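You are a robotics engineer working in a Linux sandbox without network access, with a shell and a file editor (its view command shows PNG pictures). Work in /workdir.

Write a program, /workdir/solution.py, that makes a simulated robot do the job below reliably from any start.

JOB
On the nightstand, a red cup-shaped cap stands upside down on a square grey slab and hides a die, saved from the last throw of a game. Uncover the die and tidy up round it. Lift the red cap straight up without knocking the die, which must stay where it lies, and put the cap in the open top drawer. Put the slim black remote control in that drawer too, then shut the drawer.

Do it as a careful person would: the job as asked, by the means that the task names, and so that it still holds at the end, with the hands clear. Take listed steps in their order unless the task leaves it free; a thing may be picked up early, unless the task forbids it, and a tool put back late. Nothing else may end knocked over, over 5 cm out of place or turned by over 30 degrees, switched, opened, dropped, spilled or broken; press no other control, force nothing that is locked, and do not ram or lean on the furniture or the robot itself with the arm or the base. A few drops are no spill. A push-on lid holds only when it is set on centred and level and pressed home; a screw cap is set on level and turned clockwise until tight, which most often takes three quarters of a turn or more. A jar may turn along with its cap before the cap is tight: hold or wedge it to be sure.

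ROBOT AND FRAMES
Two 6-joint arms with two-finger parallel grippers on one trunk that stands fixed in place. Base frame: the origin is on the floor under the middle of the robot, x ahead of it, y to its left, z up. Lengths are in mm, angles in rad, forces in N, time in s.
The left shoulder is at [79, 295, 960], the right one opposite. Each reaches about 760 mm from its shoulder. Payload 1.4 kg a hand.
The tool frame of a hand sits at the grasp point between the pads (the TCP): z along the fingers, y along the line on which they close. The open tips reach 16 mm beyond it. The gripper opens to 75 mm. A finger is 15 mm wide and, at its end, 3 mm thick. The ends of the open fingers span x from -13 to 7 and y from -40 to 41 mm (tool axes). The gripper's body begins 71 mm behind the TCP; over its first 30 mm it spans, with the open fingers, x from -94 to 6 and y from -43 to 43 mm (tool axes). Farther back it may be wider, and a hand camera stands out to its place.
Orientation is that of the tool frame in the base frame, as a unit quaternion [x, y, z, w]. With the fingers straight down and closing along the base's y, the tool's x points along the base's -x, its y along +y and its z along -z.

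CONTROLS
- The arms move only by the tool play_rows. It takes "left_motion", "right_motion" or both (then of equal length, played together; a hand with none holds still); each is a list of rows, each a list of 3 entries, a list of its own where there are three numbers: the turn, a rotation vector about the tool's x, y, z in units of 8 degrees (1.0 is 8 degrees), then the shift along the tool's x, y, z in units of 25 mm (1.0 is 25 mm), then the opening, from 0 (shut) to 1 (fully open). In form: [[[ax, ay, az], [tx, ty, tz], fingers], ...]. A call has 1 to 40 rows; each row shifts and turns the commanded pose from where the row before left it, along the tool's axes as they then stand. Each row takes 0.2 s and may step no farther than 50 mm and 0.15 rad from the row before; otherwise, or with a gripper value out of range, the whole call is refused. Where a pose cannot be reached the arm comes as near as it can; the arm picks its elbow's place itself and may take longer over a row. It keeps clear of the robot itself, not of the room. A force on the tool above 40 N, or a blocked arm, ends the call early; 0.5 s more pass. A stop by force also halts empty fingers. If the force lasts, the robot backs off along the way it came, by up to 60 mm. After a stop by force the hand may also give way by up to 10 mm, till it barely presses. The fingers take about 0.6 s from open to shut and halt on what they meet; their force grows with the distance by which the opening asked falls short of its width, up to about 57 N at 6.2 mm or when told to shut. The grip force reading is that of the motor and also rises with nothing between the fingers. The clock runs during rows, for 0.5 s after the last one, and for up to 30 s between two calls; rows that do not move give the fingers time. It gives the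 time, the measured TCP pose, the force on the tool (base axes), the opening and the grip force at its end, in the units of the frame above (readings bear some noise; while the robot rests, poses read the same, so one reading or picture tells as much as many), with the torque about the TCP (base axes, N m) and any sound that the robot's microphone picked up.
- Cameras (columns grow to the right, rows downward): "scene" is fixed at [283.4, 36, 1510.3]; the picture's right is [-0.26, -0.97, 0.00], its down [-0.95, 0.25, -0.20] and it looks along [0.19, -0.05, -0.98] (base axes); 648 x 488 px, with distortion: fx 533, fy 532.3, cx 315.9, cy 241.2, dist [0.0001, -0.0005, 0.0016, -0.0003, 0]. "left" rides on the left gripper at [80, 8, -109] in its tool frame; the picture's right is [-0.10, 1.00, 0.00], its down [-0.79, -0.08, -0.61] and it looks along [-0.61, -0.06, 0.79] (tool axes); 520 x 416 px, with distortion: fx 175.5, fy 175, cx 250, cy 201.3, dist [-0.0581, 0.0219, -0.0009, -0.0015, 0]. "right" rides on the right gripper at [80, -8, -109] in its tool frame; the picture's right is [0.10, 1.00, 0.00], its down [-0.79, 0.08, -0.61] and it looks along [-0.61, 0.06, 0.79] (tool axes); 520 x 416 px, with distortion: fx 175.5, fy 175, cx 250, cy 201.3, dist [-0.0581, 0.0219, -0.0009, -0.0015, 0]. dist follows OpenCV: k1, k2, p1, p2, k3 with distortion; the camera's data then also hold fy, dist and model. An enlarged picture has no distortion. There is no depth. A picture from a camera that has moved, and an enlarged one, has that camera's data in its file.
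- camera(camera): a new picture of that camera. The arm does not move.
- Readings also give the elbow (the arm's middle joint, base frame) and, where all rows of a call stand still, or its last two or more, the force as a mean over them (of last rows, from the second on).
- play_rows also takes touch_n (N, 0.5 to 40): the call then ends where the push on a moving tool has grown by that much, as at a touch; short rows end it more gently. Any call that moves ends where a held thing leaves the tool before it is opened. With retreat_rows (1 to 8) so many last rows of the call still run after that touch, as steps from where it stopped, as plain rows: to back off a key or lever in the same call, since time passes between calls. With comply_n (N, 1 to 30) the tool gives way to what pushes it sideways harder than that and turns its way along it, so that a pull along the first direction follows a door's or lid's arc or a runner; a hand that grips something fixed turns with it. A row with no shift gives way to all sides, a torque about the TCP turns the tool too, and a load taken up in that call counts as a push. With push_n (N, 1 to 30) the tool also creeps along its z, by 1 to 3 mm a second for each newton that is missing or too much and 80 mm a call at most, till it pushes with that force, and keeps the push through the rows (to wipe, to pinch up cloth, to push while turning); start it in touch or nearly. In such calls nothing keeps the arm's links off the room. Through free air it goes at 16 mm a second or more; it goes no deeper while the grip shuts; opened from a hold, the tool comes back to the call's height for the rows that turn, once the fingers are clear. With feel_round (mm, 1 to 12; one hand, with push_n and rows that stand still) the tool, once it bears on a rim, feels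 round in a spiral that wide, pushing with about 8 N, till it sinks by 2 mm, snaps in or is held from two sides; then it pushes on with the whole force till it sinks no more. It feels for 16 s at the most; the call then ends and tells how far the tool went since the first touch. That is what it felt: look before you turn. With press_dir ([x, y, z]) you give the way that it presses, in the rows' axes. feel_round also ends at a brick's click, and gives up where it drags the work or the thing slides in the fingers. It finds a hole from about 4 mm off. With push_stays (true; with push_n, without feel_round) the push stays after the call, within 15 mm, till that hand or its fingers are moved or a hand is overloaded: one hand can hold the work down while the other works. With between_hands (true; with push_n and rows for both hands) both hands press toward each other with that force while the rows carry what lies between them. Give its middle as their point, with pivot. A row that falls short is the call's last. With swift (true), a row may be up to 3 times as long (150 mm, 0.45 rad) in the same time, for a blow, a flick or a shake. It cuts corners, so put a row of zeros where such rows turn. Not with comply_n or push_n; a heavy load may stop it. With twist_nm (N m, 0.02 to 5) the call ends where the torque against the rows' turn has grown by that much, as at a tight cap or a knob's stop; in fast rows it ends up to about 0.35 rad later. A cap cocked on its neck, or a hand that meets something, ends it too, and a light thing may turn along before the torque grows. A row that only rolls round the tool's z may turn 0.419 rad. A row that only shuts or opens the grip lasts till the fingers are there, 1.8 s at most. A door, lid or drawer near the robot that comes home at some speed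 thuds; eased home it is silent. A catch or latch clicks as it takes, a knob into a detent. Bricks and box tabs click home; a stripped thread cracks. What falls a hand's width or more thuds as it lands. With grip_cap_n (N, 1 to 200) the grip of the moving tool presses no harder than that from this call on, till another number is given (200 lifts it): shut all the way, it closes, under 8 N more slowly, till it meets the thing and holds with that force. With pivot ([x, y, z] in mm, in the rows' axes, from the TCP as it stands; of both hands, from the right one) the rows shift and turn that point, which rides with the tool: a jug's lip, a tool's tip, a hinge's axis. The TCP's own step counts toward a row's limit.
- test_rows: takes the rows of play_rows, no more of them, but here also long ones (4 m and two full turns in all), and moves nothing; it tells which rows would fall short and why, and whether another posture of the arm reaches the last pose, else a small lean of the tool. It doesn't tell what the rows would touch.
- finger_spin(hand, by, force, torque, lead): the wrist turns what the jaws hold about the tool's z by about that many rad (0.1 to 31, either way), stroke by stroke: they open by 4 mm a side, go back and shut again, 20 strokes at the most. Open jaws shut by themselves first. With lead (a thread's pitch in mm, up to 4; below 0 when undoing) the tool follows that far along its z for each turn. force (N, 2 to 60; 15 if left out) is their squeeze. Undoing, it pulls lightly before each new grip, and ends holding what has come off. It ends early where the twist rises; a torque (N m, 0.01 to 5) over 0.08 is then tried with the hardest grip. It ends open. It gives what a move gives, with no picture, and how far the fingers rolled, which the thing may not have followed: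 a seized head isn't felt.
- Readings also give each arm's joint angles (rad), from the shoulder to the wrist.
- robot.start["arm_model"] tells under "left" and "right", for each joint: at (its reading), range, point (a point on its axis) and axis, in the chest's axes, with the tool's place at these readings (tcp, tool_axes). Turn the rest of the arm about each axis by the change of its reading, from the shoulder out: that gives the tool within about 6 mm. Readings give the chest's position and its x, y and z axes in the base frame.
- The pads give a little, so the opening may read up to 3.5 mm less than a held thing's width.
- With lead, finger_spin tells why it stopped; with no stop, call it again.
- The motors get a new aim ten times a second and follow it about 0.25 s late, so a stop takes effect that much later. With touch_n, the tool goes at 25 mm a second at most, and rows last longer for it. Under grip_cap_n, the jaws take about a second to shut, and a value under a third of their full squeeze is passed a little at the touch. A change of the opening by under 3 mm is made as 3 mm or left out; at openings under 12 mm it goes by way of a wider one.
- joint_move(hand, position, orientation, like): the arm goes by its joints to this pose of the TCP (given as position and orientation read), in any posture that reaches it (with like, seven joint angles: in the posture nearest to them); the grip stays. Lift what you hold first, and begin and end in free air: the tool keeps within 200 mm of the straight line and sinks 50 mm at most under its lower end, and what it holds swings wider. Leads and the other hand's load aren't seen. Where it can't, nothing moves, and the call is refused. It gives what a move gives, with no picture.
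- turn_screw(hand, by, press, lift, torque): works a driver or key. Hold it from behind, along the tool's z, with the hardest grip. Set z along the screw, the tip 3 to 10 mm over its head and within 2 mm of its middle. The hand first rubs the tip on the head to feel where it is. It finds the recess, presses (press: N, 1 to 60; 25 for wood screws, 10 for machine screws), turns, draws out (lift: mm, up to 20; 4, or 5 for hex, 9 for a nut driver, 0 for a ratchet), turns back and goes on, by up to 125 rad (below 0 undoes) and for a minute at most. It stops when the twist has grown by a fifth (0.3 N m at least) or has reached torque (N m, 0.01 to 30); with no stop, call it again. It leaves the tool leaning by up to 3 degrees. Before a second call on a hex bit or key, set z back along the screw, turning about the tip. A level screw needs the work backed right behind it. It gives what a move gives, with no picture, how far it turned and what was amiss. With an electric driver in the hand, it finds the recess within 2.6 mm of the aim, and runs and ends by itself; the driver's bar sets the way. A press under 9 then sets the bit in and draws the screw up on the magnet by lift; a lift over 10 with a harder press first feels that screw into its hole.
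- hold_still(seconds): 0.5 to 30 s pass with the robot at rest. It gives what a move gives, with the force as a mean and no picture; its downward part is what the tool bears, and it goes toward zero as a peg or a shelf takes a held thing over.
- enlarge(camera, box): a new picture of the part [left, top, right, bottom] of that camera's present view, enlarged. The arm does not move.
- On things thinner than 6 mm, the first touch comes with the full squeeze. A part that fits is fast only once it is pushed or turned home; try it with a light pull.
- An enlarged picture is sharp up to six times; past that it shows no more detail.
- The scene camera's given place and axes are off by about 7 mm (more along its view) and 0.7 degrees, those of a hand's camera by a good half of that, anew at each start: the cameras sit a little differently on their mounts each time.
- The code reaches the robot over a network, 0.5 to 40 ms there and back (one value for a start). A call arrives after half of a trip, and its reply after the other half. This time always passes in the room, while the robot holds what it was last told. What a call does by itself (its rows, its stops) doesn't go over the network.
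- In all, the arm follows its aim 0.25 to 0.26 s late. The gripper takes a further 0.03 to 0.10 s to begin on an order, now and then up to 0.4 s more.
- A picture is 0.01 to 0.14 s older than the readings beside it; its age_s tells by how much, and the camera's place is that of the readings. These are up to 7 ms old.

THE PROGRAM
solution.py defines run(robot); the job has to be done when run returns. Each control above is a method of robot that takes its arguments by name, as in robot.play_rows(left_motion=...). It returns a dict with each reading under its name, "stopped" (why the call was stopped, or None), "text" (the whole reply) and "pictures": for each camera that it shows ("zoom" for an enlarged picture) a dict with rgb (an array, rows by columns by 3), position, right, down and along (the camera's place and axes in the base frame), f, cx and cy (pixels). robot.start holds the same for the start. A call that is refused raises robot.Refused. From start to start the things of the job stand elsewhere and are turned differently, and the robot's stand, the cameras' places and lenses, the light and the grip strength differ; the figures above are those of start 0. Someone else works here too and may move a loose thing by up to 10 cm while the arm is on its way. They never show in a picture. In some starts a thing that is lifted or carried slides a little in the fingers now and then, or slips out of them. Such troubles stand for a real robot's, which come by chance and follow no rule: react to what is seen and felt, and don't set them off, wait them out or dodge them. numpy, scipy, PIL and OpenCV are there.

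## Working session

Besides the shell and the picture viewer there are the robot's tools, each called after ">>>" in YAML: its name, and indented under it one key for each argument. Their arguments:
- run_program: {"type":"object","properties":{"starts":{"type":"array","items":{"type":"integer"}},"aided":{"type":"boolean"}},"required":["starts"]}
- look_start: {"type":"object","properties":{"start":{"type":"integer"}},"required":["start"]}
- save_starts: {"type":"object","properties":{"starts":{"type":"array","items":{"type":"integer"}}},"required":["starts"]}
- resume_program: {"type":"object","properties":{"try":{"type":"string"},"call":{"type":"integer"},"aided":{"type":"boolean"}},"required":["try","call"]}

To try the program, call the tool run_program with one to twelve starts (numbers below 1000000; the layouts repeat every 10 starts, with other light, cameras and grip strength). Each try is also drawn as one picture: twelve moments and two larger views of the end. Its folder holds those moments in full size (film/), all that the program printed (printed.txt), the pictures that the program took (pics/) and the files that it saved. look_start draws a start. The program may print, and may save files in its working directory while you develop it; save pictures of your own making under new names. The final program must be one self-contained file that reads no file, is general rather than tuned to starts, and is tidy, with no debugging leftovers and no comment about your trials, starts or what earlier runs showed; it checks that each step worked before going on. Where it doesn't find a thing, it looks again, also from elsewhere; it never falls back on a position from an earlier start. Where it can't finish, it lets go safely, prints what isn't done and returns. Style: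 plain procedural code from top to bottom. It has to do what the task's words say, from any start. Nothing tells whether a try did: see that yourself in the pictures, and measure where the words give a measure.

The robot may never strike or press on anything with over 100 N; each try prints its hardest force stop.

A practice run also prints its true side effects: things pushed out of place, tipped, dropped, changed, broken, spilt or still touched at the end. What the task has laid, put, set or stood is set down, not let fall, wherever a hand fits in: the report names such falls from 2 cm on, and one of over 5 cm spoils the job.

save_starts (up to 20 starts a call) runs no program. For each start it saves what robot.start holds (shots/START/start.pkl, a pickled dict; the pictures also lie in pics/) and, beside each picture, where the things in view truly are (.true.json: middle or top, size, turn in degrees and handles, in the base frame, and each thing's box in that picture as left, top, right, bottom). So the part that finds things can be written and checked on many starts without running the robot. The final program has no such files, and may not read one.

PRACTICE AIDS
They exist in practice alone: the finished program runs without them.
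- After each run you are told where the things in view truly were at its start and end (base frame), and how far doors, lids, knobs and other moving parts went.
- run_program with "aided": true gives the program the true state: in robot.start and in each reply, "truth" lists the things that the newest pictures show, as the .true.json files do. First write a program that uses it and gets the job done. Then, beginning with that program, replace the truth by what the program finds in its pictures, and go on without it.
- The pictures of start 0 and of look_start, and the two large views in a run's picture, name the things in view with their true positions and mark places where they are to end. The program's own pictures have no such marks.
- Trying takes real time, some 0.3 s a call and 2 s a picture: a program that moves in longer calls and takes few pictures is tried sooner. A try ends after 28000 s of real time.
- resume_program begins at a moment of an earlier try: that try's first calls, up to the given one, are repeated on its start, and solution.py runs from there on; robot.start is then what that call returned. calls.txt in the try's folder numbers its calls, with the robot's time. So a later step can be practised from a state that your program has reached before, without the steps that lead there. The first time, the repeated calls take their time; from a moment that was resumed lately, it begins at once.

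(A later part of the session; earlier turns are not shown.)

```bash
cd /workdir && cat dev/p2.py dev/p3.py
```

```text
# ---------------------------------------------------------------- the arms

SIDES = {"left": 1, "right": -1}
SHOULDER = np.array([60.0, 300.0, 960.0])
UPPER_ARM, FOREARM, FOREARM_OFFSET, WRIST_LINK = 264.0, 245.0, 60.0, 74.0
WRIST_TO_TCP = np.array([44.0, 0.0, 166.3])
JOINT_LOW = np.array([-2.5, -1.536, 0.035, -1.536, -1.536, -2.059])
JOINT_HIGH = np.array([2.5, 2.059, 3.054, 1.536, 1.536, 2.059])
BODY = np.array([[-160, 160, -450, 450, 775, 880], [-90, 90, -90, 90, 0, 775]], float)


def tool_axes(heading, tilt, roll=0.0):
    """Fingers down, closing across the heading, then leant so that they point along it by tilt."""
    return turn(2, heading) @ turn(1, np.pi - tilt) @ turn(0, roll)


def links(side, q):
    """Elbow, end of the forearm, wrist motor, TCP and the tool's axes at joint angles q."""
    axes = turn(2, q[..., 0])
    shoulder = SHOULDER * [1, side, 1] + 20 * axes[..., 0]
    axes = axes @ turn(1, q[..., 1])
    elbow = shoulder + UPPER_ARM * axes[..., 2]
    axes = axes @ turn(1, q[..., 2])
    forearm = elbow + axes @ [-FOREARM_OFFSET, 0, FOREARM]
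    axes = axes @ turn(1, q[..., 3])
    wrist = forearm + WRIST_LINK * axes[..., 2]
    tool = axes @ turn(0, q[..., 4]) @ turn(2, q[..., 5])
    return elbow, forearm, wrist - 75 * axes[..., 0], wrist + tool @ WRIST_TO_TCP, tool


def joint_angles(side, place, axes):
    """Joint angles for a tool pose, and by how many mm the arm could stretch farther."""
    wrist = place - axes @ WRIST_TO_TCP - SHOULDER * [1, side, 1]
    swing = np.arctan2(wrist[..., 1], wrist[..., 0])
    M = turn(2, -swing) @ axes
    pitch = np.arctan2(M[..., 0, 2], M[..., 2, 2]) % (2 * np.pi)
    out = np.hypot(wrist[..., 0], wrist[..., 1]) - 20 - WRIST_LINK * np.sin(pitch)
    up = wrist[..., 2] - WRIST_LINK * np.cos(pitch)
    span, lower = np.hypot(out, up), np.hypot(FOREARM, FOREARM_OFFSET)
    bend = np.arccos(np.clip((span ** 2 - UPPER_ARM ** 2 - lower ** 2) / (2 * UPPER_ARM * lower), -1, 1))
    lift = np.arctan2(out, up) - np.arctan2(lower * np.sin(bend), UPPER_ARM + lower * np.cos(bend))
    elbow = bend + np.arctan2(FOREARM_OFFSET, FOREARM)
    q = np.stack([swing, lift, elbow, pitch - lift - elbow, -np.arcsin(np.clip(M[..., 1, 2], -1, 1)),
                  np.arctan2(M[..., 1, 0], M[..., 1, 1])], -1)
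    return q, UPPER_ARM + lower - span


def solve(arm, place, axes):
    """Joint readings at which the tool truly has this pose, and the room (mm) left to the arm's limits."""
    q, stretch = joint_angles(arm.side, place - arm.shift, axes)
    q = q - arm.offsets
    return q, np.minimum(stretch, 150 * np.minimum(q - JOINT_LOW, JOINT_HIGH - q).min(-1))


def true_pose(arm, q):
    place, axes = links(arm.side, q + arm.offsets)[3:]
    return place + arm.shift, axes


# ---------------------------------------------------------------- room round the hand

FINGER_BALLS = np.array([[5, 1.5, 14, 2], [-4, 1.5, 11, 2], [4, 2.5, 0, 3], [-14, 2.5, 0, 3], [2, 5, -20, 5],
                         [-25, 5, -20, 5], [-3, 13, -50, 13], [-40, 13, -50, 13], [-78, 13, -64, 13]])
HAND_BALLS = np.array([[x, y, -86, 18] for x in (-78, -44, -10) for y in (-28, 28)]
                      + [[x, 0, -125, 13] for x in (2, 24, 46)]
                      + [[-44, 0, -120, 31], [-44, 0, -166, 35], [86, 0, -117, 24]], float)


def arm_balls(arm, q, opening):
    """Balls (centres, radii) that cover the fingers, the hand and the forearm; the fingers come first."""
    elbow, forearm, motor, place, axes = links(arm.side, q + arm.offsets)
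    finger = FINGER_BALLS + [0, opening / 2, 0, 0]
    balls = np.vstack([finger, finger * [1, -1, 1, 1], HAND_BALLS])
    centres = np.concatenate([place[..., None, :] + balls[:, :3] @ np.swapaxes(axes, -1, -2), np.stack(
        [motor, forearm, 0.7 * forearm + 0.3 * elbow, 0.4 * forearm + 0.6 * elbow], -2)], -2)
    return (centres + arm.shift).astype(np.float32), np.r_[balls[:, 3], 38, 52, 40, 40]


def box_distance(boxes, points):
    """Distance to the nearest of some boxes, each given as from and to along x, y and z."""
    squares = [sum(np.maximum(np.maximum(box[2 * k] - points[..., k], points[..., k] - box[2 * k + 1]), 0) ** 2
                   for k in range(3)) for box in np.asarray(boxes, np.float32)]
    return np.sqrt(np.min(squares, 0))


def drawer_boxes(opening):
    face = SHUT_FACE - opening
    return [[face, face + PANEL_THICK, -PANEL_HALF, PANEL_HALF, 0, PANEL_TOP],
            [face, face + FRONT_THICK, -OUTER_HALF, OUTER_HALF, 0, RIM],
            [face, SHUT_FACE, INNER_HALF, OUTER_HALF, 0, RIM], [face, SHUT_FACE, -OUTER_HALF, -INNER_HALF, 0, RIM]]


def layer_distance(layer, points):
    """Distance of points in the nightstand's frame from a layer of things that stand on it."""
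    cells = np.clip(((points[..., :2] - PLAN_CORNER) / PLAN_CELL + 0.5).astype(int), 0, PLAN_SIZE - 1)
    return np.hypot(layer.distance[cells[..., 0], cells[..., 1]], np.maximum(points[..., 2] - layer.top, 0))


def room_round(world, arm, q, opening, boxes):
    """The least gap (mm) between the arm and the robot's body, the furniture and the things that stand about.

    Above the top the fingers are placed precisely: there they may touch it, and their gaps count double.
    """
    centres, radii = arm_balls(arm, q, opening)
    parked = [box for other in world.arms if other is not arm for box in other.parked_boxes]
    body = box_distance([*BODY, *parked], centres - arm.shift.astype(np.float32)) - radii
    local = into(world.stand, centres).astype(np.float32)
    near = np.min([box_distance(boxes + SURROUNDINGS, local)]
                  + [layer_distance(layer, local) for layer in world.layers], 0) - radii
    top = box_distance([[0, TOP_DEPTH, -TOP_HALF, TOP_HALF, TOP_UNDERSIDE, TOP]], local) - radii
    precise = (np.arange(len(radii)) < 2 * len(FINGER_BALLS)) & (local[..., 2] > TOP)
    return np.minimum(body, np.where(precise, 2 * near, np.minimum(near, top))).min(-1)


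def room_at(world, arm, places, axes, opening, boxes, enough=0):
    """The room that the arm's limits and the surroundings leave at each of many tool poses."""
    q, room = solve(arm, places, axes)
    able = room > enough
    room[able] = np.minimum(room[able], room_round(world, arm, q[able], opening, boxes))
    return np.where(able, room, -99)


# ---------------------------------------------------------------- what stands about

PLAN_CORNER, PLAN_CELL, PLAN_SIZE = np.array([-400.0, -500.0]), 2.0, 500
PLAN = (PLAN_CORNER + PLAN_CELL * grid(range(PLAN_SIZE), range(PLAN_SIZE))).reshape(PLAN_SIZE, PLAN_SIZE, 2)
SURROUNDINGS = [[TOP_DEPTH, 900, -900, 900, 0, 2000],         # the wall
                [-900, 900, -900, -TOP_HALF - 70, 0, 700],    # the bed
                [330, TOP_DEPTH, -310, -55, 0, 1200]]         # the lamp


def make_layer(mask, top):
    return SimpleNamespace(mask=mask, top=top,
                           distance=PLAN_CELL * cv2.distanceTransform((~mask).astype(np.uint8), cv2.DIST_L2, 5))


def plan_view(world, view, height):
    return sample(view, view.rgb, outof(world.stand, np.dstack([PLAN, np.full(PLAN.shape[:2], height)])))


def morph(mask, operation, size):
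    disc = cv2.getStructuringElement(cv2.MORPH_ELLIPSE, (size, size))
    return cv2.morphologyEx(mask.astype(np.uint8), operation, disc) > 0


def footprint(world, thing, margin):
    """The cells of the plan that a thing covers, widened by a margin."""
    rim = thing.outline[:, :2] + margin * thing.outline[:, 2:4]
    corners = into(world.stand, outof(thing.pose, np.c_[rim, np.zeros(len(rim))]))[:, :2]
    cells = np.round((corners - PLAN_CORNER) / PLAN_CELL).astype(np.int32)[:, ::-1]
    return cv2.fillConvexPoly(np.zeros(PLAN.shape[:2], np.uint8), cv2.convexHull(cells), 1) > 0


def things_on_top(world, view):
    """Where something other than bare wood shows, at the top's height and a little above it."""
    covered = (PLAN[..., 0] > 8) & (PLAN[..., 0] < TOP_DEPTH - 8) & (np.abs(PLAN[..., 1]) < TOP_HALF - 8)
    for height in (TOP + 2, TOP + 14):
        r, g, b = cv2.split(plan_view(world, view, height))
        covered &= ~((g - b > 0.12 * r) & (r - b > 0.2 * r) & (r > 70))
    return morph(morph(covered, cv2.MORPH_OPEN, 5), cv2.MORPH_CLOSE, 5)


def things_in_drawer(world, view):
    """Where packets and where coins lie on the drawer's floor; what is out of view counts as a packet."""
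    inside = ((PLAN[..., 0] > SHUT_FACE - world.opening + FRONT_THICK + 12) & (PLAN[..., 0] < -4)
              & (np.abs(PLAN[..., 1]) < INNER_HALF - 12))
    r, g, b = cv2.split(cv2.GaussianBlur(plan_view(world, view, FLOOR + 8), (0, 0), 0.8) + 1)
    tint, yellow = g / r, (g - b) / r
    usual = cv2.medianBlur(np.uint8(200 * np.where(inside & (tint < 1.2), tint, np.nanmedian(tint[inside]))), 41) / 200
    wrapper = (tint < usual - 0.06) & (g < 0.9 * cv2.medianBlur(np.uint8(np.clip(np.nan_to_num(g), 0, 255)), 21))
    other = inside & (wrapper | (yellow < np.where(tint > usual + 0.05, 0.75, 0.55) * np.nanmedian(yellow[inside])))
    other = morph(morph(other, cv2.MORPH_CLOSE, 3), cv2.MORPH_OPEN, 3)
    packets = (inside & np.isnan(r)).astype(np.uint8)
    for contour in cv2.findContours(other.astype(np.uint8), cv2.RETR_EXTERNAL, cv2.CHAIN_APPROX_SIMPLE)[0]:
        if PLAN_CELL * cv2.minEnclosingCircle(contour)[1] > 18:
            cv2.fillPoly(packets, [contour], 1)
    return packets > 0, other


# ---------------------------------------------------------------- planning a move

UP = np.array([0.0, 0.0, 1.0])
CARRY, HOVER = 668.0, 695.0
CAP = SimpleNamespace(
    name="cap", round=True, outline=round_outline(28.0, 50.0), feature=redness_of, height=CAP_HEIGHT,
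    body=grid([0], [0], [0]), radius=CAP_RADIUS, width=2 * CAP_RADIUS, opening=74.0, squeeze=12, held_at=28.0,
    grips=grid([0], np.radians([-10, 0, 10, 17, 24, 31, 38, 44])),
    stances=grid(np.radians(np.arange(0, 360, 10)), [0]))
REMOTE = SimpleNamespace(
    name="remote", round=False, outline=box_outline(139.0, 33.0, 13.0, 12, 5), feature=blackness_of,
    height=REMOTE_HEIGHT, body=grid([-56, -28, 0, 28, 56], [0], [0]), radius=19.0, width=REMOTE_WIDTH,
    opening=45.0, squeeze=45, held_at=None,
    grips=grid([-25, 0, 25, 45, 56], np.radians([-10, 0, 10, 20, 29, 37, 44])),
    stances=grid([0, np.pi], np.radians([0, -9, 9])))
# On its edge, the remote is taken by an end only, where the fingers miss its buttons.
REMOTE_ON_EDGE = altered(
    REMOTE, outline=box_outline(139.0, 13.0, 33.0, 12, 3), height=REMOTE_WIDTH, width=REMOTE_HEIGHT, opening=36.0,
    held_at=25.0, grips=grid([-60, 60], np.radians([-10, 0, 10, 20, 29, 37, 44])))
POSTURES = {"cap": [CAP], "remote": [REMOTE, REMOTE_ON_EDGE]}
SLAB = SimpleNamespace(outline=box_outline(89.0, 89.0, 17.0, 8, 8))


def grasp_pose(thing, pose, grip, stance):
    """The tool's place and axes on a thing.

    A grip is (distance behind the thing's middle, tilt) and lasts while the thing is held; a stance is
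    (heading relative to the thing, roll) and may be chosen anew where the thing is set down. A thing
    with no height to be held at is taken with the fingertips right down on what it lies on.
    """
    heading, tilt, roll = pose[..., 3] + stance[..., 0], grip[1], stance[..., 1]
    axes = tool_axes(heading, tilt, roll)
    tips_down = 0.5 + 8 * np.cos(tilt) + max(7 * np.sin(tilt), -3 * np.sin(tilt)) + 17 * np.abs(np.sin(roll))
    pads = np.stack(np.broadcast_arrays(pose[..., 0] - grip[0] * np.cos(heading),
                                        pose[..., 1] - grip[0] * np.sin(heading),
                                        pose[..., 2] + (thing.held_at or tips_down)), -1)
    return pads - axes @ ([-3, 0, 2] if thing.held_at else [0, 0, 8]), axes


def risk(room):
    return np.where(room > -3, 4 * np.exp(-np.maximum(room, -3) / 5.5), np.inf)


def walls(world):
    """The open drawer and the nightstand's carcass."""
    return drawer_boxes(world.opening) + [[0, TOP_DEPTH, -TOP_HALF, TOP_HALF, 0, TOP_UNDERSIDE]]


def free_spots(world, thing, in_drawer):
    """Poses at which the thing could lie, and the risk of putting it there."""
    yaws = [0] if thing.round else np.radians(np.arange(0, 180, 15))
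    if in_drawer:
        spots = grid(np.arange(SHUT_FACE - world.opening + 50, -20, 8), np.arange(-180, 181, 8), [FLOOR], yaws)
    else:
        spots = grid(np.arange(45, 300, 25), np.arange(-200, 201, 25), [TOP], yaws)
    body = outof(spots[:, None], thing.body)
    room = np.min([layer_distance(layer, body) for layer in world.layers], 0)
    if in_drawer:
        room = np.minimum(room, box_distance(walls(world), body))
        coins = np.clip(thing.radius + 8 - layer_distance(world.coins, body), 0, 15).mean(1) / 15
    else:
        room = np.minimum(room, np.minimum(body[..., 0], TOP_HALF - np.abs(body[..., 1]))) - 10
        coins = 0
    cost = risk(room.min(1) - thing.radius) + 0.6 * coins
    spots = np.c_[outof(world.stand, spots[:, :3]), spots[:, 3] + world.stand[3]]
    for spot in world.barred:
        cost[np.linalg.norm(spots[:, :3] - spot[:3], axis=1) < 25] = np.inf
    return spots[cost < 2.5], cost[cost < 2.5]


def grasp_risks(world, thing, arm, grip, spots):
    """For each spot, the risk of taking the thing or leaving it there with this grip, and the best stance."""
    places, axes = grasp_pose(thing, spots[:, None], grip, thing.stances)
    rise = np.broadcast_to(np.where(spots[:, 2] < TOP, CARRY, HOVER)[:, None] - spots[:, 2:3], places.shape[:2])
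    room = room_at(world, arm, places, axes, thing.opening, walls(world))
    for part in (1, 0.6):
        able = room > -3
        above = places[able] + part * rise[able][:, None] * UP
        room[able] = np.minimum(room[able], room_at(world, arm, above, axes[able], thing.opening, walls(world)))
    cost = risk(room) + 1.5 * np.abs(thing.stances[:, 1]) + 0.02 * solve(arm, places, axes)[0][..., 5] ** 2
    return cost.min(1) + 0.1 * (grip[0] / 50) ** 4 + 0.05 * grip[1] ** 2, cost.argmin(1)


def plan_routes(world, thing):
    """The least risk of bringing a thing to each free spot of the drawer, by way of the top if need be.

    Each spot also gets the first move of its route: which hand, which grip, and where to.
    """
    (rests, rest_risk), (goals, goal_risk) = free_spots(world, thing, False), free_spots(world, thing, True)
    spots = np.vstack([thing.pose, rests, goals])
    holds = list(itertools.product(world.arms, thing.grips))
    risks, stances = map(np.array, zip(*(grasp_risks(world, thing, arm, grip, spots) for arm, grip in holds)))
    lying = np.r_[np.inf, rest_risk + 0.25, goal_risk]
    total = (risks[:, :1] + risks).min(0) + lying
    first = np.c_[(risks[:, :1] + risks).argmin(0), np.arange(len(spots))]
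    for _ in range(2):
        taken = (risks + total)[:, :1 + len(rests)]
        again = taken.min(1, keepdims=True) + risks + lying
        better = again.min(0) < total
        first[better] = first[taken.argmin(1)[again.argmin(0)]][better]
        total = np.minimum(total, again.min(0))
    moves = [SimpleNamespace(arm=holds[hold][0], grip=holds[hold][1], goal=spots[to],
                             take=thing.stances[stances[hold, 0]], leave=thing.stances[stances[hold, to]])
             for hold, to in first[1 + len(rests):]]
    return goals, total[1 + len(rests):], moves


def plan_move(world, thing, later):
    """The next move of a thing, if there is one. The cap leaves room for the spots that the remote has later."""
    goals, total, moves = plan_routes(world, thing)
    if later is not None and len(goals):
        spots, risks = later
        body = outof(spots[:, None], REMOTE.body)
        gaps = np.array([np.linalg.norm(body - goal[:3], axis=-1).min(1) for goal in goals])
        total = total + np.minimum(risk(gaps - thing.radius - REMOTE.radius - 6) + risks, 20).min(1, initial=20)
    if not np.isfinite(total).any():
        return None
    m = moves[total.argmin()]; dbg("plan", thing.name, "risk", total.min(), m.arm.name, "d", m.grip[0], "tilt", np.degrees(m.grip[1]), "final", into(world.stand, goals[total.argmin()][:3]))  # dbg
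    for p, st in ((thing.pose, m.take), (m.goal, m.leave)): q, rm = solve(m.arm, *grasp_pose(thing, p, m.grip, st)); dbg("   uvz", into(world.stand, p[:3]), "head", np.degrees(p[3] + st[0]) % 360, "roll", np.degrees(st[1]), "reach", rm, "room", room_round(world, m.arm, q, thing.opening, walls(world)))  # dbg
    return moves[total.argmin()]


def plan_rest(world, thing, move):
    """A spot on the top where a hand can leave what it holds; failing that, the spot that it came from."""
    spots, lying = free_spots(world, thing, False)
    spots, lying = np.vstack([thing.pose, spots]), np.r_[2.0, lying]
    risks, stances = grasp_risks(world, thing, move.arm, move.grip, spots)
    best = (risks + lying).argmin()
    return altered(move, goal=spots[best], leave=thing.stances[stances[best]])


# ---------------------------------------------------------------- planning a push on the drawer

STRADDLE_WIDE, STRADDLE_NARROW, STAND_OFF = 75.0, 44.0, 30.0


def strokes(world):
    """Ways to push the drawer: the tool's place when it is shut, its axes, and the grip's opening.

    Either the fingers straddle the front panel from above and the outer one pushes, or they are shut
    and their tips push on the panel's face.
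    """
    yaw = world.stand[3]
    across, side, tilt = grid(np.arange(-160, 161, 40), [-1, 1], np.radians([-15, 0, 15, 30])).T
    axes = tool_axes(yaw + side * np.pi / 2, tilt)
    tips = np.c_[np.full(len(side), SHUT_FACE + STRADDLE_NARROW / 2), across, np.full(len(side), PANEL_TOP - 30)]
    yield outof(world.stand, tips) - axes @ [2, 0, 16], axes, STRADDLE_NARROW
    across, height, heading, tilt, spin = grid(
        [-190, -140, -95, 95, 140, 190], [445, 475, 505, 535], np.radians(np.arange(-45, 46, 15)),
        np.radians([25, 35, 45, 55, 65]), np.radians([-90, -45, 0, 45, 90])).T
    axes = tool_axes(yaw + heading, tilt) @ turn(2, spin)
    tips = np.c_[np.full(len(spin), SHUT_FACE - 4), across, height]
    yield outof(world.stand, tips) - axes @ [2, 0, 16], axes, 0.0


def plan_stroke(world):
    """The stroke that brings the drawer farthest in with room to spare, and the opening it ends at."""
    inward = turn(2, world.stand[3])[:, 0]
    stops = np.linspace(world.opening, 0, 2 + int(world.opening // 15))
    face = SHUT_FACE - world.opening
    front = drawer_boxes(world.opening - 3) + [[face - 32, face, -60, 60, 470, 500]]
    choices = []
    for arm, (places, axes, opening) in itertools.product(world.arms, strokes(world)):
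        def room_with(move, width=opening, boxes=[]):
            return room_at(world, arm, places + move, axes, width, boxes)

        touching = -world.opening * inward
        entry = touching - (0 if opening else STAND_OFF) * inward
        rise = (PANEL_TOP + 50 - places[:, 2:]) * UP
        room = np.min([room_with(entry + part * rise, opening and STRADDLE_WIDE) for part in (0, 0.5, 1)], 0)
        room[np.min([room_with(touching, boxes=front), room_with(entry + 0.3 * rise, boxes=front)], 0) < 0] = -99
        places, axes, room, rise = places[room > 8], axes[room > 8], room[room > 8], rise[room > 8]
        lean = np.abs(axes[:, :, 2] @ np.cross(UP, inward)) + np.abs(into(world.stand, places)[:, 1]) / 1000
        for stop in stops[1:]:
            room = np.minimum(room, room_with(-stop * inward))
            back = -(stop + (0 if opening else STAND_OFF + 10)) * inward
            cost = risk(np.minimum(room, room_with(back + rise)) - 4) + 0.2 * lean + (stop > 0) * (0.5 + stop / 100)
            if np.isfinite(cost).any():
                k = cost.argmin()
                choices.append(SimpleNamespace(cost=cost[k], arm=arm, place=places[k], axes=axes[k], rise=rise[k],
                                               opening=opening, stop=stop, inward=inward, room=room[k]))
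    if not choices:
        raise Unfinished("no hand can push the drawer farther in")
    return min(choices, key=lambda stroke: stroke.cost)
```

```bash
cd /workdir && cat dev/p[1-4].py dev/exp4.py > solution.py; echo 'MODE = "edge"' >> solution.py; tail -5 solution.py; python3 -c "import ast;ast.parse(open('solution.py').read())"; ls runs | tail -22; ls runs/021_start24
```

```text
        rise_to(world, arm, 720)
        set_fingers(world, arm, 0.0)
        return False
    return _put_down(world, thing, move)
MODE = "edge"
011_start19
011_start20
012_start14
013_start14
013_start17
013_start18
013_start20
014_start14
015_start14
016_start14
017_start14
017_start19
018_start16
018_start21
018_start23
018_start27
018_start32
019_start21
020_start21
021_start24
021_start26
021_start28
calls.txt
dbg.txt
film
film.png
pics
printed.txt
solution.py
```

>>> run_program:
  starts: [24,28,26]
  aided: true

```text
start 24: the program ran to its end; ended at 436 s after 220 calls; force stops 0; side effects: none; picture: runs/022_start24/film.png
truly, at the start (base frame, mm): lid middle [610.0, 140.0, 644.0], turned 90.0 degrees; top nightstand drawer compartment top [404.0, -37.0, 437.0], turned -90.0 degrees; television remote middle [638.0, 38.0, 607.0], turned -70.0 degrees; top nightstand drawer middle [405.0, -37.0, 469.0], slid to 270.0 (shut 0.0, open 330.0); remote quieter button middle [601.0, 24.0, 616.0], slid to -0.0 (shut 0.0, open 2.0); handheld console power button middle [651.0, -51.0, 620.0], slid to -0.0 (shut 0.0, open 2.0); remote louder button middle [623.0, 32.0, 616.0], slid to -0.0 (shut 0.0, open 2.0); handheld console middle [671.0, -126.0, 611.0], turned 92.0 degrees; remote source button middle [645.0, 40.0, 616.0], slid to -0.0 (shut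 0.0, open 2.0); handheld console right thumb stick middle [689.0, -50.0, 623.0], turned to -0.0 degrees (shut 0.0, open 20.0); handheld console left thumb stick middle [694.0, -202.0, 623.0], turned to -0.0 degrees (shut 0.0, open 20.0); remote power button middle [666.0, 48.0, 616.0], slid to -0.0 (shut 0.0, open 2.0); plaster model base middle [610.0, 140.0, 609.0], turned 90.0 degrees; oat bar middle [406.0, -134.0, 445.0], turned -84.0 degrees; oat bar middle [324.0, -130.0, 445.0], turned -91.0 degrees; oat bar middle [482.0, -127.0, 445.0], turned -87.0 degrees
truly, at the end (base frame, mm): lid middle [677.0, -14.0, 463.0], turned 60.0 degrees; television remote middle [605.0, 23.0, 446.0], turned -180.0 degrees; top nightstand drawer middle [675.0, -37.0, 469.0], slid to -0.0 (shut 0.0, open 330.0); die middle [610.0, 140.0, 626.0], turned 90.0 degrees
truly, parts that move: top nightstand drawer slides from 0 (shut) to 330 (open) mm: 270 at the start, -0 to 270 on the way, -0 at the end; remote quieter button slides from 0 (shut) to 2 (open) mm: -0 at the start, -0 to -0 on the way, -0 at the end; handheld console power button slides from 0 (shut) to 2 (open) mm: -0 at the start, -0 to -0 on the way, -0 at the end; remote louder button slides from 0 (shut) to 2 (open) mm: -0 at the start, -0 to -0 on the way, -0 at the end; remote source button slides from 0 (shut) to 2 (open) mm: -0 at the start, -0 to -0 on the way, -0 at the end; handheld console right thumb stick turns from 0 (shut) to 20 (open) degrees: -0 at the start, -0 to -0 on the way, -0 at the end; handheld console left thumb stick turns from 0 (shut) to 20 (open) degrees: -0 at the start, -0 to -0 on the way, -0 at the end; remote power button slides from 0 (shut) to 2 (open) mm: -0 at the start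, -0 to -0 on the way, -0 at the end
edge room -2.0
The remote slipped out of the fingers.

start 28: the program ran to its end; ended at 412 s after 244 calls; force stops 0; side effects: none; picture: runs/022_start28/film.png
truly, at the start (base frame, mm): lid middle [360.0, 110.0, 644.0], turned 180.0 degrees; top nightstand drawer compartment top [537.0, -96.0, 437.0], turned 0.0 degrees; television remote middle [473.0, 229.0, 607.0], turned 5.0 degrees; top nightstand drawer middle [537.0, -96.0, 469.0], slid to 270.0 (shut 0.0, open 330.0); plaster model base middle [360.0, 110.0, 609.0], turned 180.0 degrees; remote quieter button middle [476.0, 190.0, 616.0], slid to -0.0 (shut 0.0, open 2.0); remote louder button middle [474.0, 213.0, 616.0], slid to -0.0 (shut 0.0, open 2.0); remote source button middle [473.0, 236.0, 616.0], slid to -0.0 (shut 0.0, open 2.0); remote power button middle [471.0, 259.0, 616.0], slid to -0.0 (shut 0.0, open 2.0); handheld console power button middle [551.0, 151.0, 620.0], slid to -0.0 (shut 0.0, open 2.0); handheld console right thumb stick middle [550.0, 189.0, 623.0], turned to -0.0 degrees (shut 0.0, open 20.0); handheld console middle [626.0, 171.0, 611.0], turned -178.0 degrees; handheld console left thumb stick middle [702.0, 194.0, 623.0], turned to -0.0 degrees (shut 0.0, open 20.0); quarter middle [382.0, -73.0, 438.0], turned 25.0 degrees; dime middle [423.0, -74.0, 438.0], turned -69.0 degrees; nickel middle [464.0, -76.0, 438.0], turned 73.0 degrees
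truly, at the end (base frame, mm): lid middle [519.0, 103.0, 463.0], turned 81.0 degrees; television remote middle [415.0, 134.0, 446.0], turned 135.0 degrees; top nightstand drawer middle [537.0, 174.0, 469.0], slid to -0.0 (shut 0.0, open 330.0); die middle [360.0, 110.0, 626.0], turned 180.0 degrees; plaster model base middle [360.0, 110.0, 609.0], turned 180.0 degrees; handheld console right thumb stick middle [550.0, 189.0, 623.0], turned to 0.5 degrees (shut 0.0, open 20.0); handheld console power button middle [551.0, 151.0, 620.0], slid to -0.0 (shut 0.0, open 2.0); headphones middle [700.0, 440.0, 1035.0], turned -145.0 degrees
truly, parts that move: top nightstand drawer slides from 0 (shut) to 330 (open) mm: 270 at the start, 0 to 270 on the way, -0 at the end; remote quieter button slides from 0 (shut) to 2 (open) mm: -0 at the start, -0 to -0 on the way, -0 at the end; remote louder button slides from 0 (shut) to 2 (open) mm: -0 at the start, -0 to -0 on the way, -0 at the end; remote source button slides from 0 (shut) to 2 (open) mm: -0 at the start, -0 to -0 on the way, -0 at the end; remote power button slides from 0 (shut) to 2 (open) mm: -0 at the start, -0 to -0 on the way, -0 at the end; handheld console power button slides from 0 (shut) to 2 (open) mm: -0 at the start, -0 to -0 on the way, -0 at the end; handheld console right thumb stick turns from 0 (shut) to 20 (open) degrees: -0 at the start, -0 to 0.5 on the way, 0.5 at the end; handheld console left thumb stick turns from 0 (shut) to 20 (open) degrees: -0 at the start, -0 to -0 on the way, -0 at the end
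edge room -13.0

start 26: the program ran to its end; ended at 351 s after 183 calls; force stops 0; side effects: none; picture: runs/022_start26/film.png
truly, at the start (base frame, mm): lid middle [474.0, 177.0, 644.0], turned 135.0 degrees; top nightstand drawer compartment top [453.0, -94.0, 437.0], turned -45.0 degrees; television remote middle [575.0, 213.0, 607.0], turned -145.0 degrees; top nightstand drawer middle [453.0, -93.0, 469.0], slid to 270.0 (shut 0.0, open 330.0); remote quieter button middle [552.0, 245.0, 616.0], slid to -0.0 (shut 0.0, open 2.0); handheld console power button middle [638.0, 71.0, 620.0], slid to -0.0 (shut 0.0, open 2.0); plaster model base middle [474.0, 177.0, 609.0], turned 135.0 degrees; nickel middle [328.0, -116.0, 438.0], turned 35.0 degrees; nickel middle [357.0, -87.0, 438.0], turned -102.0 degrees; oat bar middle [462.0, -217.0, 445.0], turned -46.0 degrees; nickel middle [388.0, -58.0, 438.0], turned -11.0 degrees; dime middle [297.0, -87.0, 438.0], turned 3.0 degrees; dime middle [330.0, -58.0, 438.0], turned -9.0 degrees; remote louder button middle [566.0, 226.0, 616.0], slid to -0.0 (shut 0.0, open 2.0); dime middle [356.0, -27.0, 438.0], turned -110.0 degrees; nickel middle [416.0, -28.0, 438.0], turned 28.0 degrees
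truly, at the end (base frame, mm): lid middle [637.0, 107.0, 463.0], turned 79.0 degrees; television remote middle [520.0, 116.0, 446.0], turned -136.0 degrees; top nightstand drawer middle [644.0, 97.0, 469.0], slid to -0.0 (shut 0.0, open 330.0); die middle [474.0, 177.0, 626.0], turned 135.0 degrees; plaster model base middle [474.0, 177.0, 609.0], turned 135.0 degrees
truly, parts that move: top nightstand drawer slides from 0 (shut) to 330 (open) mm: 270 at the start, -0 to 270 on the way, -0 at the end; remote quieter button slides from 0 (shut) to 2 (open) mm: -0 at the start, -0 to -0 on the way, -0 at the end; handheld console power button slides from 0 (shut) to 2 (open) mm: -0 at the start, -0 to -0 on the way, -0 at the end; remote louder button slides from 0 (shut) to 2 (open) mm: -0 at the start, -0 to -0 on the way, -0 at the end; remote source button slides from 0 (shut) to 2 (open) mm: -0 at the start, -0 to -0 on the way, -0 at the end; remote power button slides from 0 (shut) to 2 (open) mm: -0 at the start, -0 to -0 on the way, -0 at the end; handheld console right thumb stick turns from 0 (shut) to 20 (open) degrees: -0 at the start, -0 to -0 on the way, -0 at the end; handheld console left thumb stick turns from 0 (shut) to 20 (open) degrees: -0 at the start, -0 to -0 on the way, -0 at the end
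edge room -7.478474140167236
The remote slipped out of the fingers.
```

```bash
cd /workdir && for s in 24 28 26; do echo "=== $s"; grep -E "^(plan|find|gripped|MISS|CUT|SOUND|PUT|   moved|   uvz|stroke|opening)" runs/022_start$s/dbg.txt | cut -c1-150 | awk '!seen[$0]++' | head -70; done
```

```text
=== 24
find cap [143.8, 177.1, 600.0] yaw 0.00 score 0.95
find cap [141.2, 179.6, 618.0] yaw 0.00 score 0.95
find cap [143.7, 177.0, 600.0] yaw 0.00 score 0.95
find cap [141.1, 179.6, 618.0] yaw 0.00 score 0.96
find remote [167.3, 75.5, 600.0] yaw 20.92 score 0.91
plan cap risk 1.43 left d 0.00 tilt 44.00 final [-74.0, 28.0, 437.0]
   uvz [141.1, 179.6, 618.0] head 340.00 roll 0.00 reach 84.19 room 23.62
   uvz [-74.0, 28.0, 437.0] head 311.26 roll 0.00 reach 47.41 room 17.49
find cap [141.4, 179.3, 618.0] yaw 0.00 score 0.97
   moved by [0.3, -0.2] 0.00
find cap [142.8, 179.1, 618.0] yaw 0.00 score 0.94
   moved by [1.4, -0.1] 0.00
gripped 54.30 [-0.1, -0.5, 0.6]
find cap [-71.2, 26.8, 437.0] yaw 0.00 score 0.80
find remote [167.3, 75.5, 600.0] yaw 20.93 score 0.91
plan remote risk 1.26 right d 45.00 tilt 44.00 final [-154.0, 92.0, 437.0]
   uvz [167.3, 75.5, 600.0] head 20.93 roll 0.00 reach 18.11 room 19.95
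   uvz [95.0, 25.0, 600.0] head 46.26 roll 0.00 reach 95.69 room 34.87
find remote [167.2, 75.2, 600.0] yaw 21.38 score 0.77
   moved by [-0.2, -0.2] 0.44
find remote [168.2, 75.4, 600.0] yaw 21.08 score 0.78
   moved by [1.0, 0.2] -0.29
gripped 33.10 [4.2, 2.6, 3.6]
find remote [84.7, -102.6, 600.0] yaw 101.69 score 0.89
find remote-edge [297.4, -268.3, 600.0] yaw 178.43 score 0.52
plan remote risk 0.72 right d 0.00 tilt 10.00 final [-154.0, 76.0, 437.0]
   uvz [84.7, -102.6, 600.0] head 101.69 roll 9.00 reach 30.03 room 43.70
   uvz [-154.0, 76.0, 437.0] head 91.26 roll 0.00 reach 30.38 room 19.50
find remote [85.5, -103.3, 600.0] yaw 101.50 score 0.85
find remote-edge [76.2, -105.4, 600.0] yaw 101.49 score 0.47
   moved by [0.9, -0.7] -0.19
find remote [85.0, -103.4, 600.0] yaw 101.73 score 0.85
   moved by [-0.5, -0.1] 0.22
gripped 34.20 [3.8, 1.2, 3.4]
CUT 269.80 None sture; short by 0.0 mm and 0.052 rad) right joints allow a turn about the tool's z of: [2.793, -1.396] chest position: [0.1, 0.1, 960.
find remote [-145.6, 64.9, 437.0] yaw 92.00 score 0.73
stroke right 44.00 from 272.00 to 100.21 uvz [44.0, 2.0, 551.0] z [-0.0, 0.0, -10.0] room 25.04
opening felt 102.11 seen 105.00
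stroke left 0.00 from 105.00 to 26.25 uvz [8.8, 93.0, 488.1] z [5.7, -0.0, -8.2] room 25.95
opening felt 28.02 seen 40.00
stroke right 0.00 from 28.02 to 0.00 uvz [6.7, -97.0, 456.3] z [7.1, -0.0, -7.1] room 25.31
SOUND 409.40 heard: thud
opening felt 0.00 seen 41.00
=== 28
find cap [149.7, 177.8, 600.0] yaw 0.00 score 0.91
find cap [148.1, 172.8, 618.0] yaw 0.00 score 0.90
find cap [149.9, 178.1, 600.0] yaw 0.00 score 0.91
find cap [148.1, 172.9, 618.0] yaw 0.00 score 0.90
find remote [265.8, 61.3, 600.0] yaw 93.91 score 0.90
plan cap risk 1.54 right d 0.00 tilt 44.00 final [-138.0, 20.0, 437.0]
   uvz [148.1, 172.9, 618.0] head 60.00 roll 0.00 reach 140.19 room 23.62
   uvz [-138.0, 20.0, 437.0] head 319.65 roll 0.00 reach 40.70 room 18.35
find cap [147.7, 172.7, 618.0] yaw 0.00 score 0.91
   moved by [0.2, -0.4] 0.00
find cap [148.2, 172.0, 618.0] yaw 0.00 score 0.85
   moved by [0.7, 0.4] 0.00
gripped 54.20 [-0.7, 1.4, 1.6]
find cap [-131.4, 16.1, 437.0] yaw 0.00 score 0.84
find remote [265.8, 61.3, 600.0] yaw 94.08 score 0.90
plan remote risk 1.51 left d 0.00 tilt 0.00 final [-106.0, 116.0, 437.0]
   uvz [265.8, 61.3, 600.0] head 274.08 roll 0.00 reach 107.36 room 45.00
   uvz [45.0, 150.0, 600.0] head 359.65 roll 0.00 reach 66.04 room 45.00
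find remote [265.8, 60.8, 600.0] yaw 94.59 score 0.85
   moved by [0.5, 0.0] 0.50
find remote [266.0, 60.8, 600.0] yaw 94.44 score 0.87
   moved by [0.0, 0.2] -0.14
gripped 33.10 [2.7, -0.6, -4.1]
PUT DOWN FAILED 33.10
find remote [295.5, 123.5, 600.0] yaw 163.99 score 0.89
   uvz [295.5, 123.5, 600.0] head 343.99 roll 0.00 reach 144.79 room 45.00
   uvz [45.0, 125.0, 600.0] head 359.65 roll 0.00 reach 50.62 room 45.00
find remote [295.5, 123.3, 600.0] yaw 164.25 score 0.84
   moved by [0.2, 0.0] 0.26
find remote [295.3, 123.3, 600.0] yaw 164.24 score 0.87
   moved by [0.0, -0.2] -0.01
gripped 33.10 [1.1, -0.2, -3.7]
find remote [46.0, 127.7, 600.0] yaw 179.24 score 0.91
plan remote risk 1.02 right d 45.00 tilt -10.00 final [-106.0, 116.0, 437.0]
   uvz [46.0, 127.7, 600.0] head 359.24 roll 0.00 reach 27.55 room 47.72
   uvz [-106.0, 116.0, 437.0] head 44.65 roll 0.00 reach 21.57 room 15.96
find remote [45.5, 127.4, 600.0] yaw 179.26 score 0.88
   moved by [0.2, -0.5] 0.02
find remote [45.2, 127.2, 600.0] yaw 179.39 score 0.74
   moved by [0.3, -0.3] 0.13
gripped 33.50 [0.9, 0.3, 1.7]
find remote [-103.9, 120.6, 437.0] yaw 44.54 score 0.72
stroke right 0.00 from 258.00 to 0.00 uvz [6.6, 191.0, 456.3] z [6.8, -1.8, -7.1] room 32.00
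SOUND 388.00 heard: thud
opening felt 0.00 seen 27.00
=== 26
find cap [145.9, 175.6, 600.0] yaw 0.00 score 0.94
find cap [139.2, 180.1, 618.0] yaw 0.00 score 0.94
find cap [146.0, 175.7, 600.0] yaw 0.00 score 0.95
find cap [139.2, 180.2, 618.0] yaw 0.00 score 0.95
find remote [239.1, 134.0, 600.0] yaw 126.11 score 0.93
plan cap risk 1.03 right d 0.00 tilt 44.00 final [-77.0, 20.0, 437.0]
   uvz [139.2, 180.2, 618.0] head 50.00 roll 0.00 reach 34.49 room 23.62
   uvz [-77.0, 20.0, 437.0] head 355.12 roll 0.00 reach 54.52 room 20.49
find cap [140.2, 179.5, 618.0] yaw 0.00 score 0.92
   moved by [1.2, 0.2] 0.00
find cap [140.9, 179.7, 618.0] yaw 0.00 score 0.89
   moved by [0.4, 0.6] 0.00
gripped 54.50 [-2.2, 1.4, -0.7]
find cap [-66.2, 12.3, 437.0] yaw 0.00 score 0.78
find remote [239.0, 134.0, 600.0] yaw 126.25 score 0.93
plan remote risk 0.76 left d -25.00 tilt 37.00 final [-133.0, 76.0, 437.0]
   uvz [239.0, 134.0, 600.0] head 306.25 roll 0.00 reach 44.65 room 35.18
   uvz [-133.0, 76.0, 437.0] head 270.12 roll 0.00 reach 19.27 room 15.82
find remote [237.7, 130.7, 600.0] yaw 126.99 score 0.66
   moved by [1.5, -3.2] 0.74
find remote [237.9, 134.4, 600.0] yaw 126.82 score 0.79
   moved by [-2.5, 2.7] -0.17
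gripped 33.10 [4.8, -2.2, 2.3]
find remote [70.4, 144.8, 600.0] yaw 151.23 score 0.76
plan remote risk 1.16 left d 56.00 tilt 10.00 final [-150.0, 100.0, 437.0]
   uvz [70.4, 144.8, 600.0] head 331.23 roll 0.00 reach 126.10 room 22.00
   uvz [-150.0, 100.0, 437.0] head 315.12 roll 0.00 reach 35.18 room 13.69
find remote [70.1, 146.1, 600.0] yaw 151.13 score 0.79
   moved by [-1.2, 0.7] -0.10
find remote [70.4, 146.4, 600.0] yaw 151.20 score 0.82
   moved by [-0.0, 0.4] 0.07
gripped 33.20 [1.4, 1.8, -0.7]
find remote [-146.3, 101.6, 437.0] yaw 132.92 score 0.76
stroke right 0.00 from 269.00 to 0.00 uvz [4.9, -97.0, 514.2] z [8.2, 0.0, -5.7] room 24.66
SOUND 325.80 heard: thud
opening felt 0.00 seen 31.00
```

View /workdir/runs/022_start28/film.png

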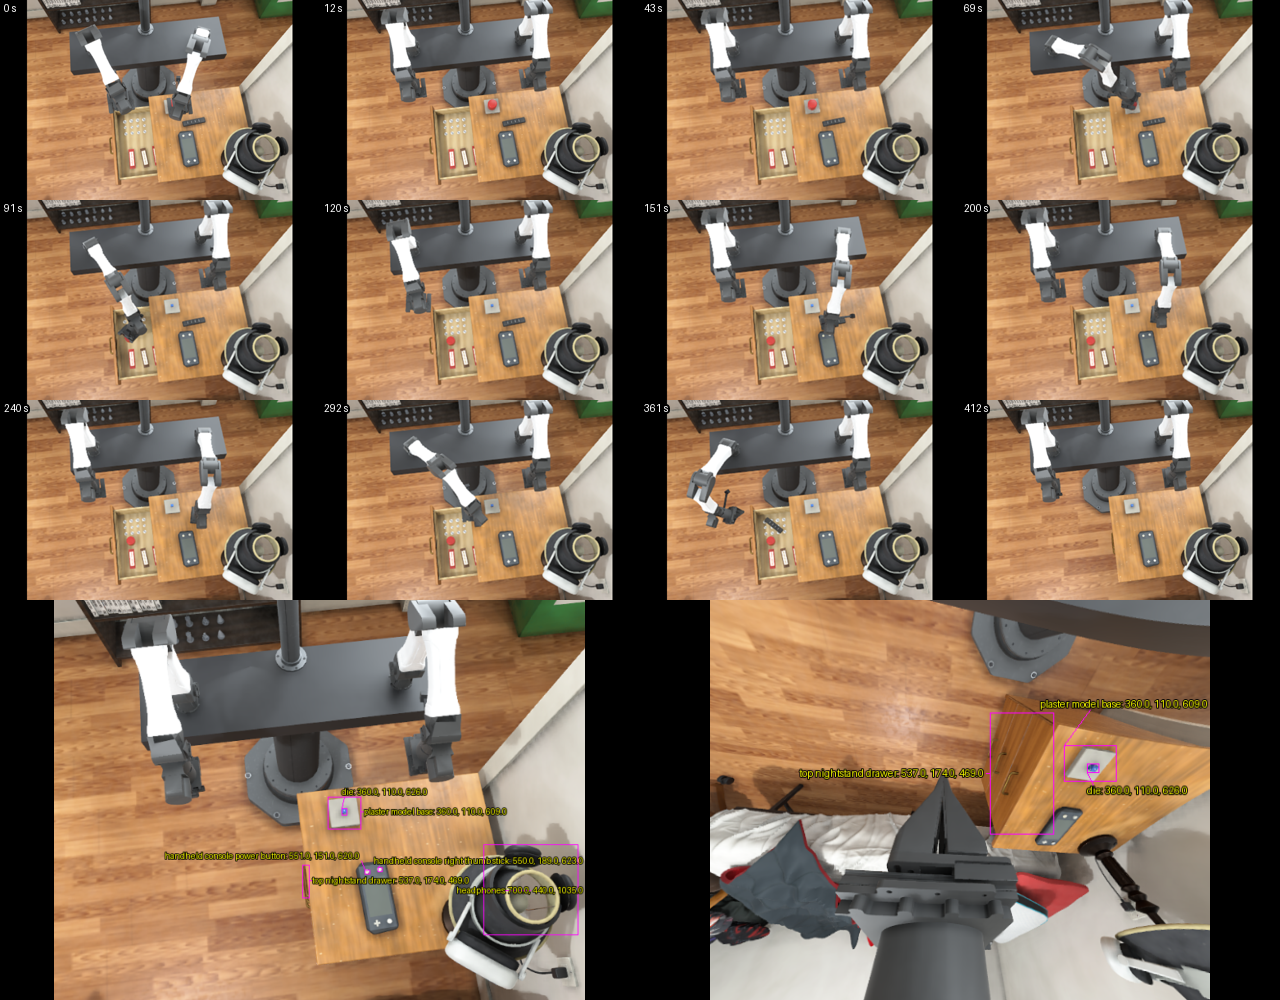

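```bash
cd /workdir && grep -nE "survey opening|^plan|gripped|travel|^look|settle" runs/022_start28/dbg.txt | cut -c1-170 | tail -42; echo; tail -75 runs/022_start28/dbg.txt | head -50 | cut -c1-170; grep -h "survey opening" runs/018*/dbg.txt runs/013*/dbg.txt runs/011*/dbg.txt runs/021*/dbg.txt| awk '{printf "%s ", $3}'
```

```text
33:settle [-0.8, -0.4, 0.1] lead [1.4, -16.3, -4.6, 0.4, -2.9, 3.0]
35:gripped 54.20 [-0.7, 1.4, 1.6]
43:travel right path 1 room 20
44:look right no match
45:settle [-0.1, -0.7, 0.4] lead [-2.3, 16.7, -8.7, 0.3, 15.5, 3.8]
52:travel right path 0 room 20
54:survey opening 258.00
57:survey opening 258.00
59:plan remote risk 1.51 left d 0.00 tilt 0.00 final [-106.0, 116.0, 437.0]
62:travel left path 0 room 20
63:look left (150, 181) surprise [0.2, -4.4, 0.3] [-0.4, 0.1, 0.0] shift [14.9, -19.5, -2.1] offs [-0.1, 0.4, 0.2, 4.0, -0.2, 0.0]
66:look left (80, 100) surprise [1.0, -1.1, 1.2] [-0.2, 0.0, -0.1] shift [15.5, -19.8, -2.7] offs [-0.1, 0.1, 0.3, 4.2, -0.1, 0.1]
75:gripped 33.10 [2.7, -0.6, -4.1]
80:travel left path 2 room 3.97
81:settle [0.9, 0.3, 0.7] lead [-3.0, -24.0, -4.7, -21.6, 7.9, 3.2]
83:travel left path 1 room 5.86
84:look left (101, 109) surprise [3.1, -0.9, -0.6] [0.1, -0.1, -0.1] shift [16.9, -18.2, -4.0] offs [-0.4, 0.1, -0.1, 4.4, -0.2, -0.2]
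85:settle [0.3, 0.3, -0.1] lead [2.5, -20.2, 3.8, 6.9, -3.4, -5.3]
91:travel left path 0 room 20
93:survey opening 258.00
95:plan remote risk 1.51 left d 0.00 tilt 0.00 final [-106.0, 116.0, 437.0]
98:travel left path 0 room 20
99:look left (104, 122) surprise [0.3, 1.4, 0.5] [0.0, -0.1, 0.2] shift [16.8, -15.7, -1.6] offs [-0.5, 0.5, -0.1, 4.1, -0.2, -0.5]
102:look left (83, 95) surprise [0.6, 0.2, 1.4] [0.1, 0.1, -0.1] shift [18.2, -15.3, -2.1] offs [-0.6, 0.1, 0.2, 4.2, -0.2, -0.5]
110:gripped 33.10 [1.1, -0.2, -3.7]
115:travel left path 0 room 20
116:look left (77, 79) surprise [2.6, 8.2, -3.8] [1.2, -0.1, 0.0] shift [26.7, -14.0, 2.8] offs [-0.8, 0.3, 2.2, 2.8, -0.8, -0.7]
117:settle [-0.2, 0.6, -0.5] lead [-5.7, 10.2, -11.8, 6.6, 3.8, -6.3]
124:travel left path 0 room 20
126:survey opening 258.00
128:plan remote risk 1.02 right d 45.00 tilt -10.00 final [-106.0, 116.0, 437.0]
131:travel right path 0 room 20
132:look right (131, 138) surprise [2.6, 4.4, -0.6] [0.7, -1.0, -0.8] shift [-4.5, -17.9, -3.0] offs [-0.0, -0.8, 0.8, -1.3, 0.4, -2.7]
135:look right (65, 69) surprise [0.7, -1.5, 1.1] [0.2, -0.1, -0.1] shift [-4.3, -20.3, -5.1] offs [0.0, -1.0, 0.6, -0.8, 0.4, -2.7]
142:gripped 33.50 [0.9, 0.3, 1.7]
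147:travel right path 0 room 20
148:look right no match
149:settle [-0.7, 0.6, -0.1] lead [-7.9, -18.4, 3.9, 0.2, 6.9, -3.0]
155:travel right path 0 room 20
157:survey opening 258.00
160:travel right path 0 room 20
180:travel right path 0 room 20

   lower [-0.6, -0.5, -4.2] held 3.69 F [-3.8, 1.7, 6.7]
   lower [-0.6, -0.3, -4.1] held 7.77 F [-4.2, 0.9, 8.6]
lead at grip [-1.6, 18.6, 4.5, -34.2, 3.7, -1.4]
gripped 33.10 [1.1, -0.2, -3.7]
   lift [0.6, -0.1, 2.5] 33.10
   lift [-2.1, -0.6, 7.4] 33.10
   lift [-0.4, 0.2, 16.5] 33.10
   lift [-2.3, -0.6, 28.2] 33.10
travel left path 0 room 20
look left (77, 79) surprise [2.6, 8.2, -3.8] [1.2, -0.1, 0.0] shift [26.7, -14.0, 2.8] offs [-0.8, 0.3, 2.2, 2.8, -0.8, -0.7]
settle [-0.2, 0.6, -0.5] lead [-5.7, 10.2, -11.8, 6.6, 3.8, -6.3]
   lower [-0.8, -0.3, 8.8] held 0.00 F [-5.5, 4.2, 2.5]
   lower [3.2, -0.9, 5.0] held 0.00 F [-4.0, 2.0, 1.9]
   lower [-1.4, -0.3, 1.1] held 0.00 F [-1.3, 1.6, 3.7]
   lower [0.4, 0.9, 0.2] held 3.03 F [-9.1, 6.7, 6.8]
   lower [-0.6, -1.0, 0.1] held 6.93 F [-0.6, 0.8, 5.2]
   lower [0.1, -0.1, 0.0] held 10.89 F [-1.0, 0.5, 7.2]
travel left path 0 room 20
slab [148.3, 174.3, 600.0] 0.91
survey opening 258.00
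find remote [46.0, 127.7, 600.0] yaw 179.24 score 0.91
plan remote risk 1.02 right d 45.00 tilt -10.00 final [-106.0, 116.0, 437.0]
   uvz [46.0, 127.7, 600.0] head 359.24 roll 0.00 reach 27.55 room 47.72
   uvz [-106.0, 116.0, 437.0] head 44.65 roll 0.00 reach 21.57 room 15.96
travel right path 0 room 20
look right (131, 138) surprise [2.6, 4.4, -0.6] [0.7, -1.0, -0.8] shift [-4.5, -17.9, -3.0] offs [-0.0, -0.8, 0.8, -1.3, 0.4, -2.7]
find remote [45.5, 127.4, 600.0] yaw 179.26 score 0.88
   moved by [0.2, -0.5] 0.02
look right (65, 69) surprise [0.7, -1.5, 1.1] [0.2, -0.1, -0.1] shift [-4.3, -20.3, -5.1] offs [0.0, -1.0, 0.6, -0.8, 0.4, -2.7]
find remote [45.2, 127.2, 600.0] yaw 179.39 score 0.74
   moved by [0.3, -0.3] 0.13
   lower [1.1, 0.3, 1.6] held 2.29 F [-1.6, -1.3, 5.2]
   lower [1.6, 1.1, 1.9] held 6.57 F [-4.3, -4.6, 7.0]
   lower [1.2, 1.2, 1.5] held 10.23 F [1.0, -0.6, 5.7]
lead at grip [4.4, 14.5, 25.7, -22.6, -1.5, -3.4]
gripped 33.50 [0.9, 0.3, 1.7]
   lift [-2.6, -1.8, 3.0] 33.50
   lift [-2.9, -1.3, 6.1] 33.50
   lift [-2.8, -3.4, 13.0] 33.50
   lift [-0.5, 0.1, 30.3] 33.50
travel right path 0 room 20
look right no match
settle [-0.7, 0.6, -0.1] lead [-7.9, -18.4, 3.9, 0.2, 6.9, -3.0]
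   lower [-2.8, -1.2, 6.4] held 0.00 F [-3.8, -1.9, 3.9]
   lower [0.6, -0.3, 2.2] held 0.00 F [-7.7, -2.2, 7.3]
   lower [0.8, 1.2, 0.5] held 2.31 F [-4.2, -1.3, 5.0]
   lower [1.0, 0.5, 1.0] held 6.85 F [-7.2, -3.2, 11.5]
   lower [1.2, 0.2, -0.6] held 9.19 F [1.8, -0.1, 6.4]
travel right path 0 room 20
slab [148.1, 174.3, 600.0] 0.91
273.00 273.00 273.00 273.00 273.00 270.00 270.00 270.00 270.00 270.00 270.00 274.00 274.00 274.00 274.00 274.00 274.00 274.00 275.00 275.00 275.00 275.00 275.00 270.00 270.00 270.00 270.00 270.00 270.00 271.00 271.00 271.00 271.00 271.00 271.00 272.00 272.00 272.00 272.00 272.00 274.00 274.00 274.00 274.00 274.00 274.00 275.00 275.00 275.00 275.00 275.00 275.00 277.00 277.00 277.00 277.00 277.00 277.00 271.00 271.00 271.00 271.00 271.00 271.00 271.00 271.00 272.00 272.00 272.00 272.00 272.00 272.00 271.00 271.00 271.00 272.00 272.00 273.00 275.00 273.00 273.00 275.00 275.00 275.00 275.00 275.00 275.00 275.00 275.00 275.00 269.00 269.00 269.00 269.00 269.00 270.00 269.00 258.00 258.00 258.00 258.00 258.00 258.00 258.00 
```

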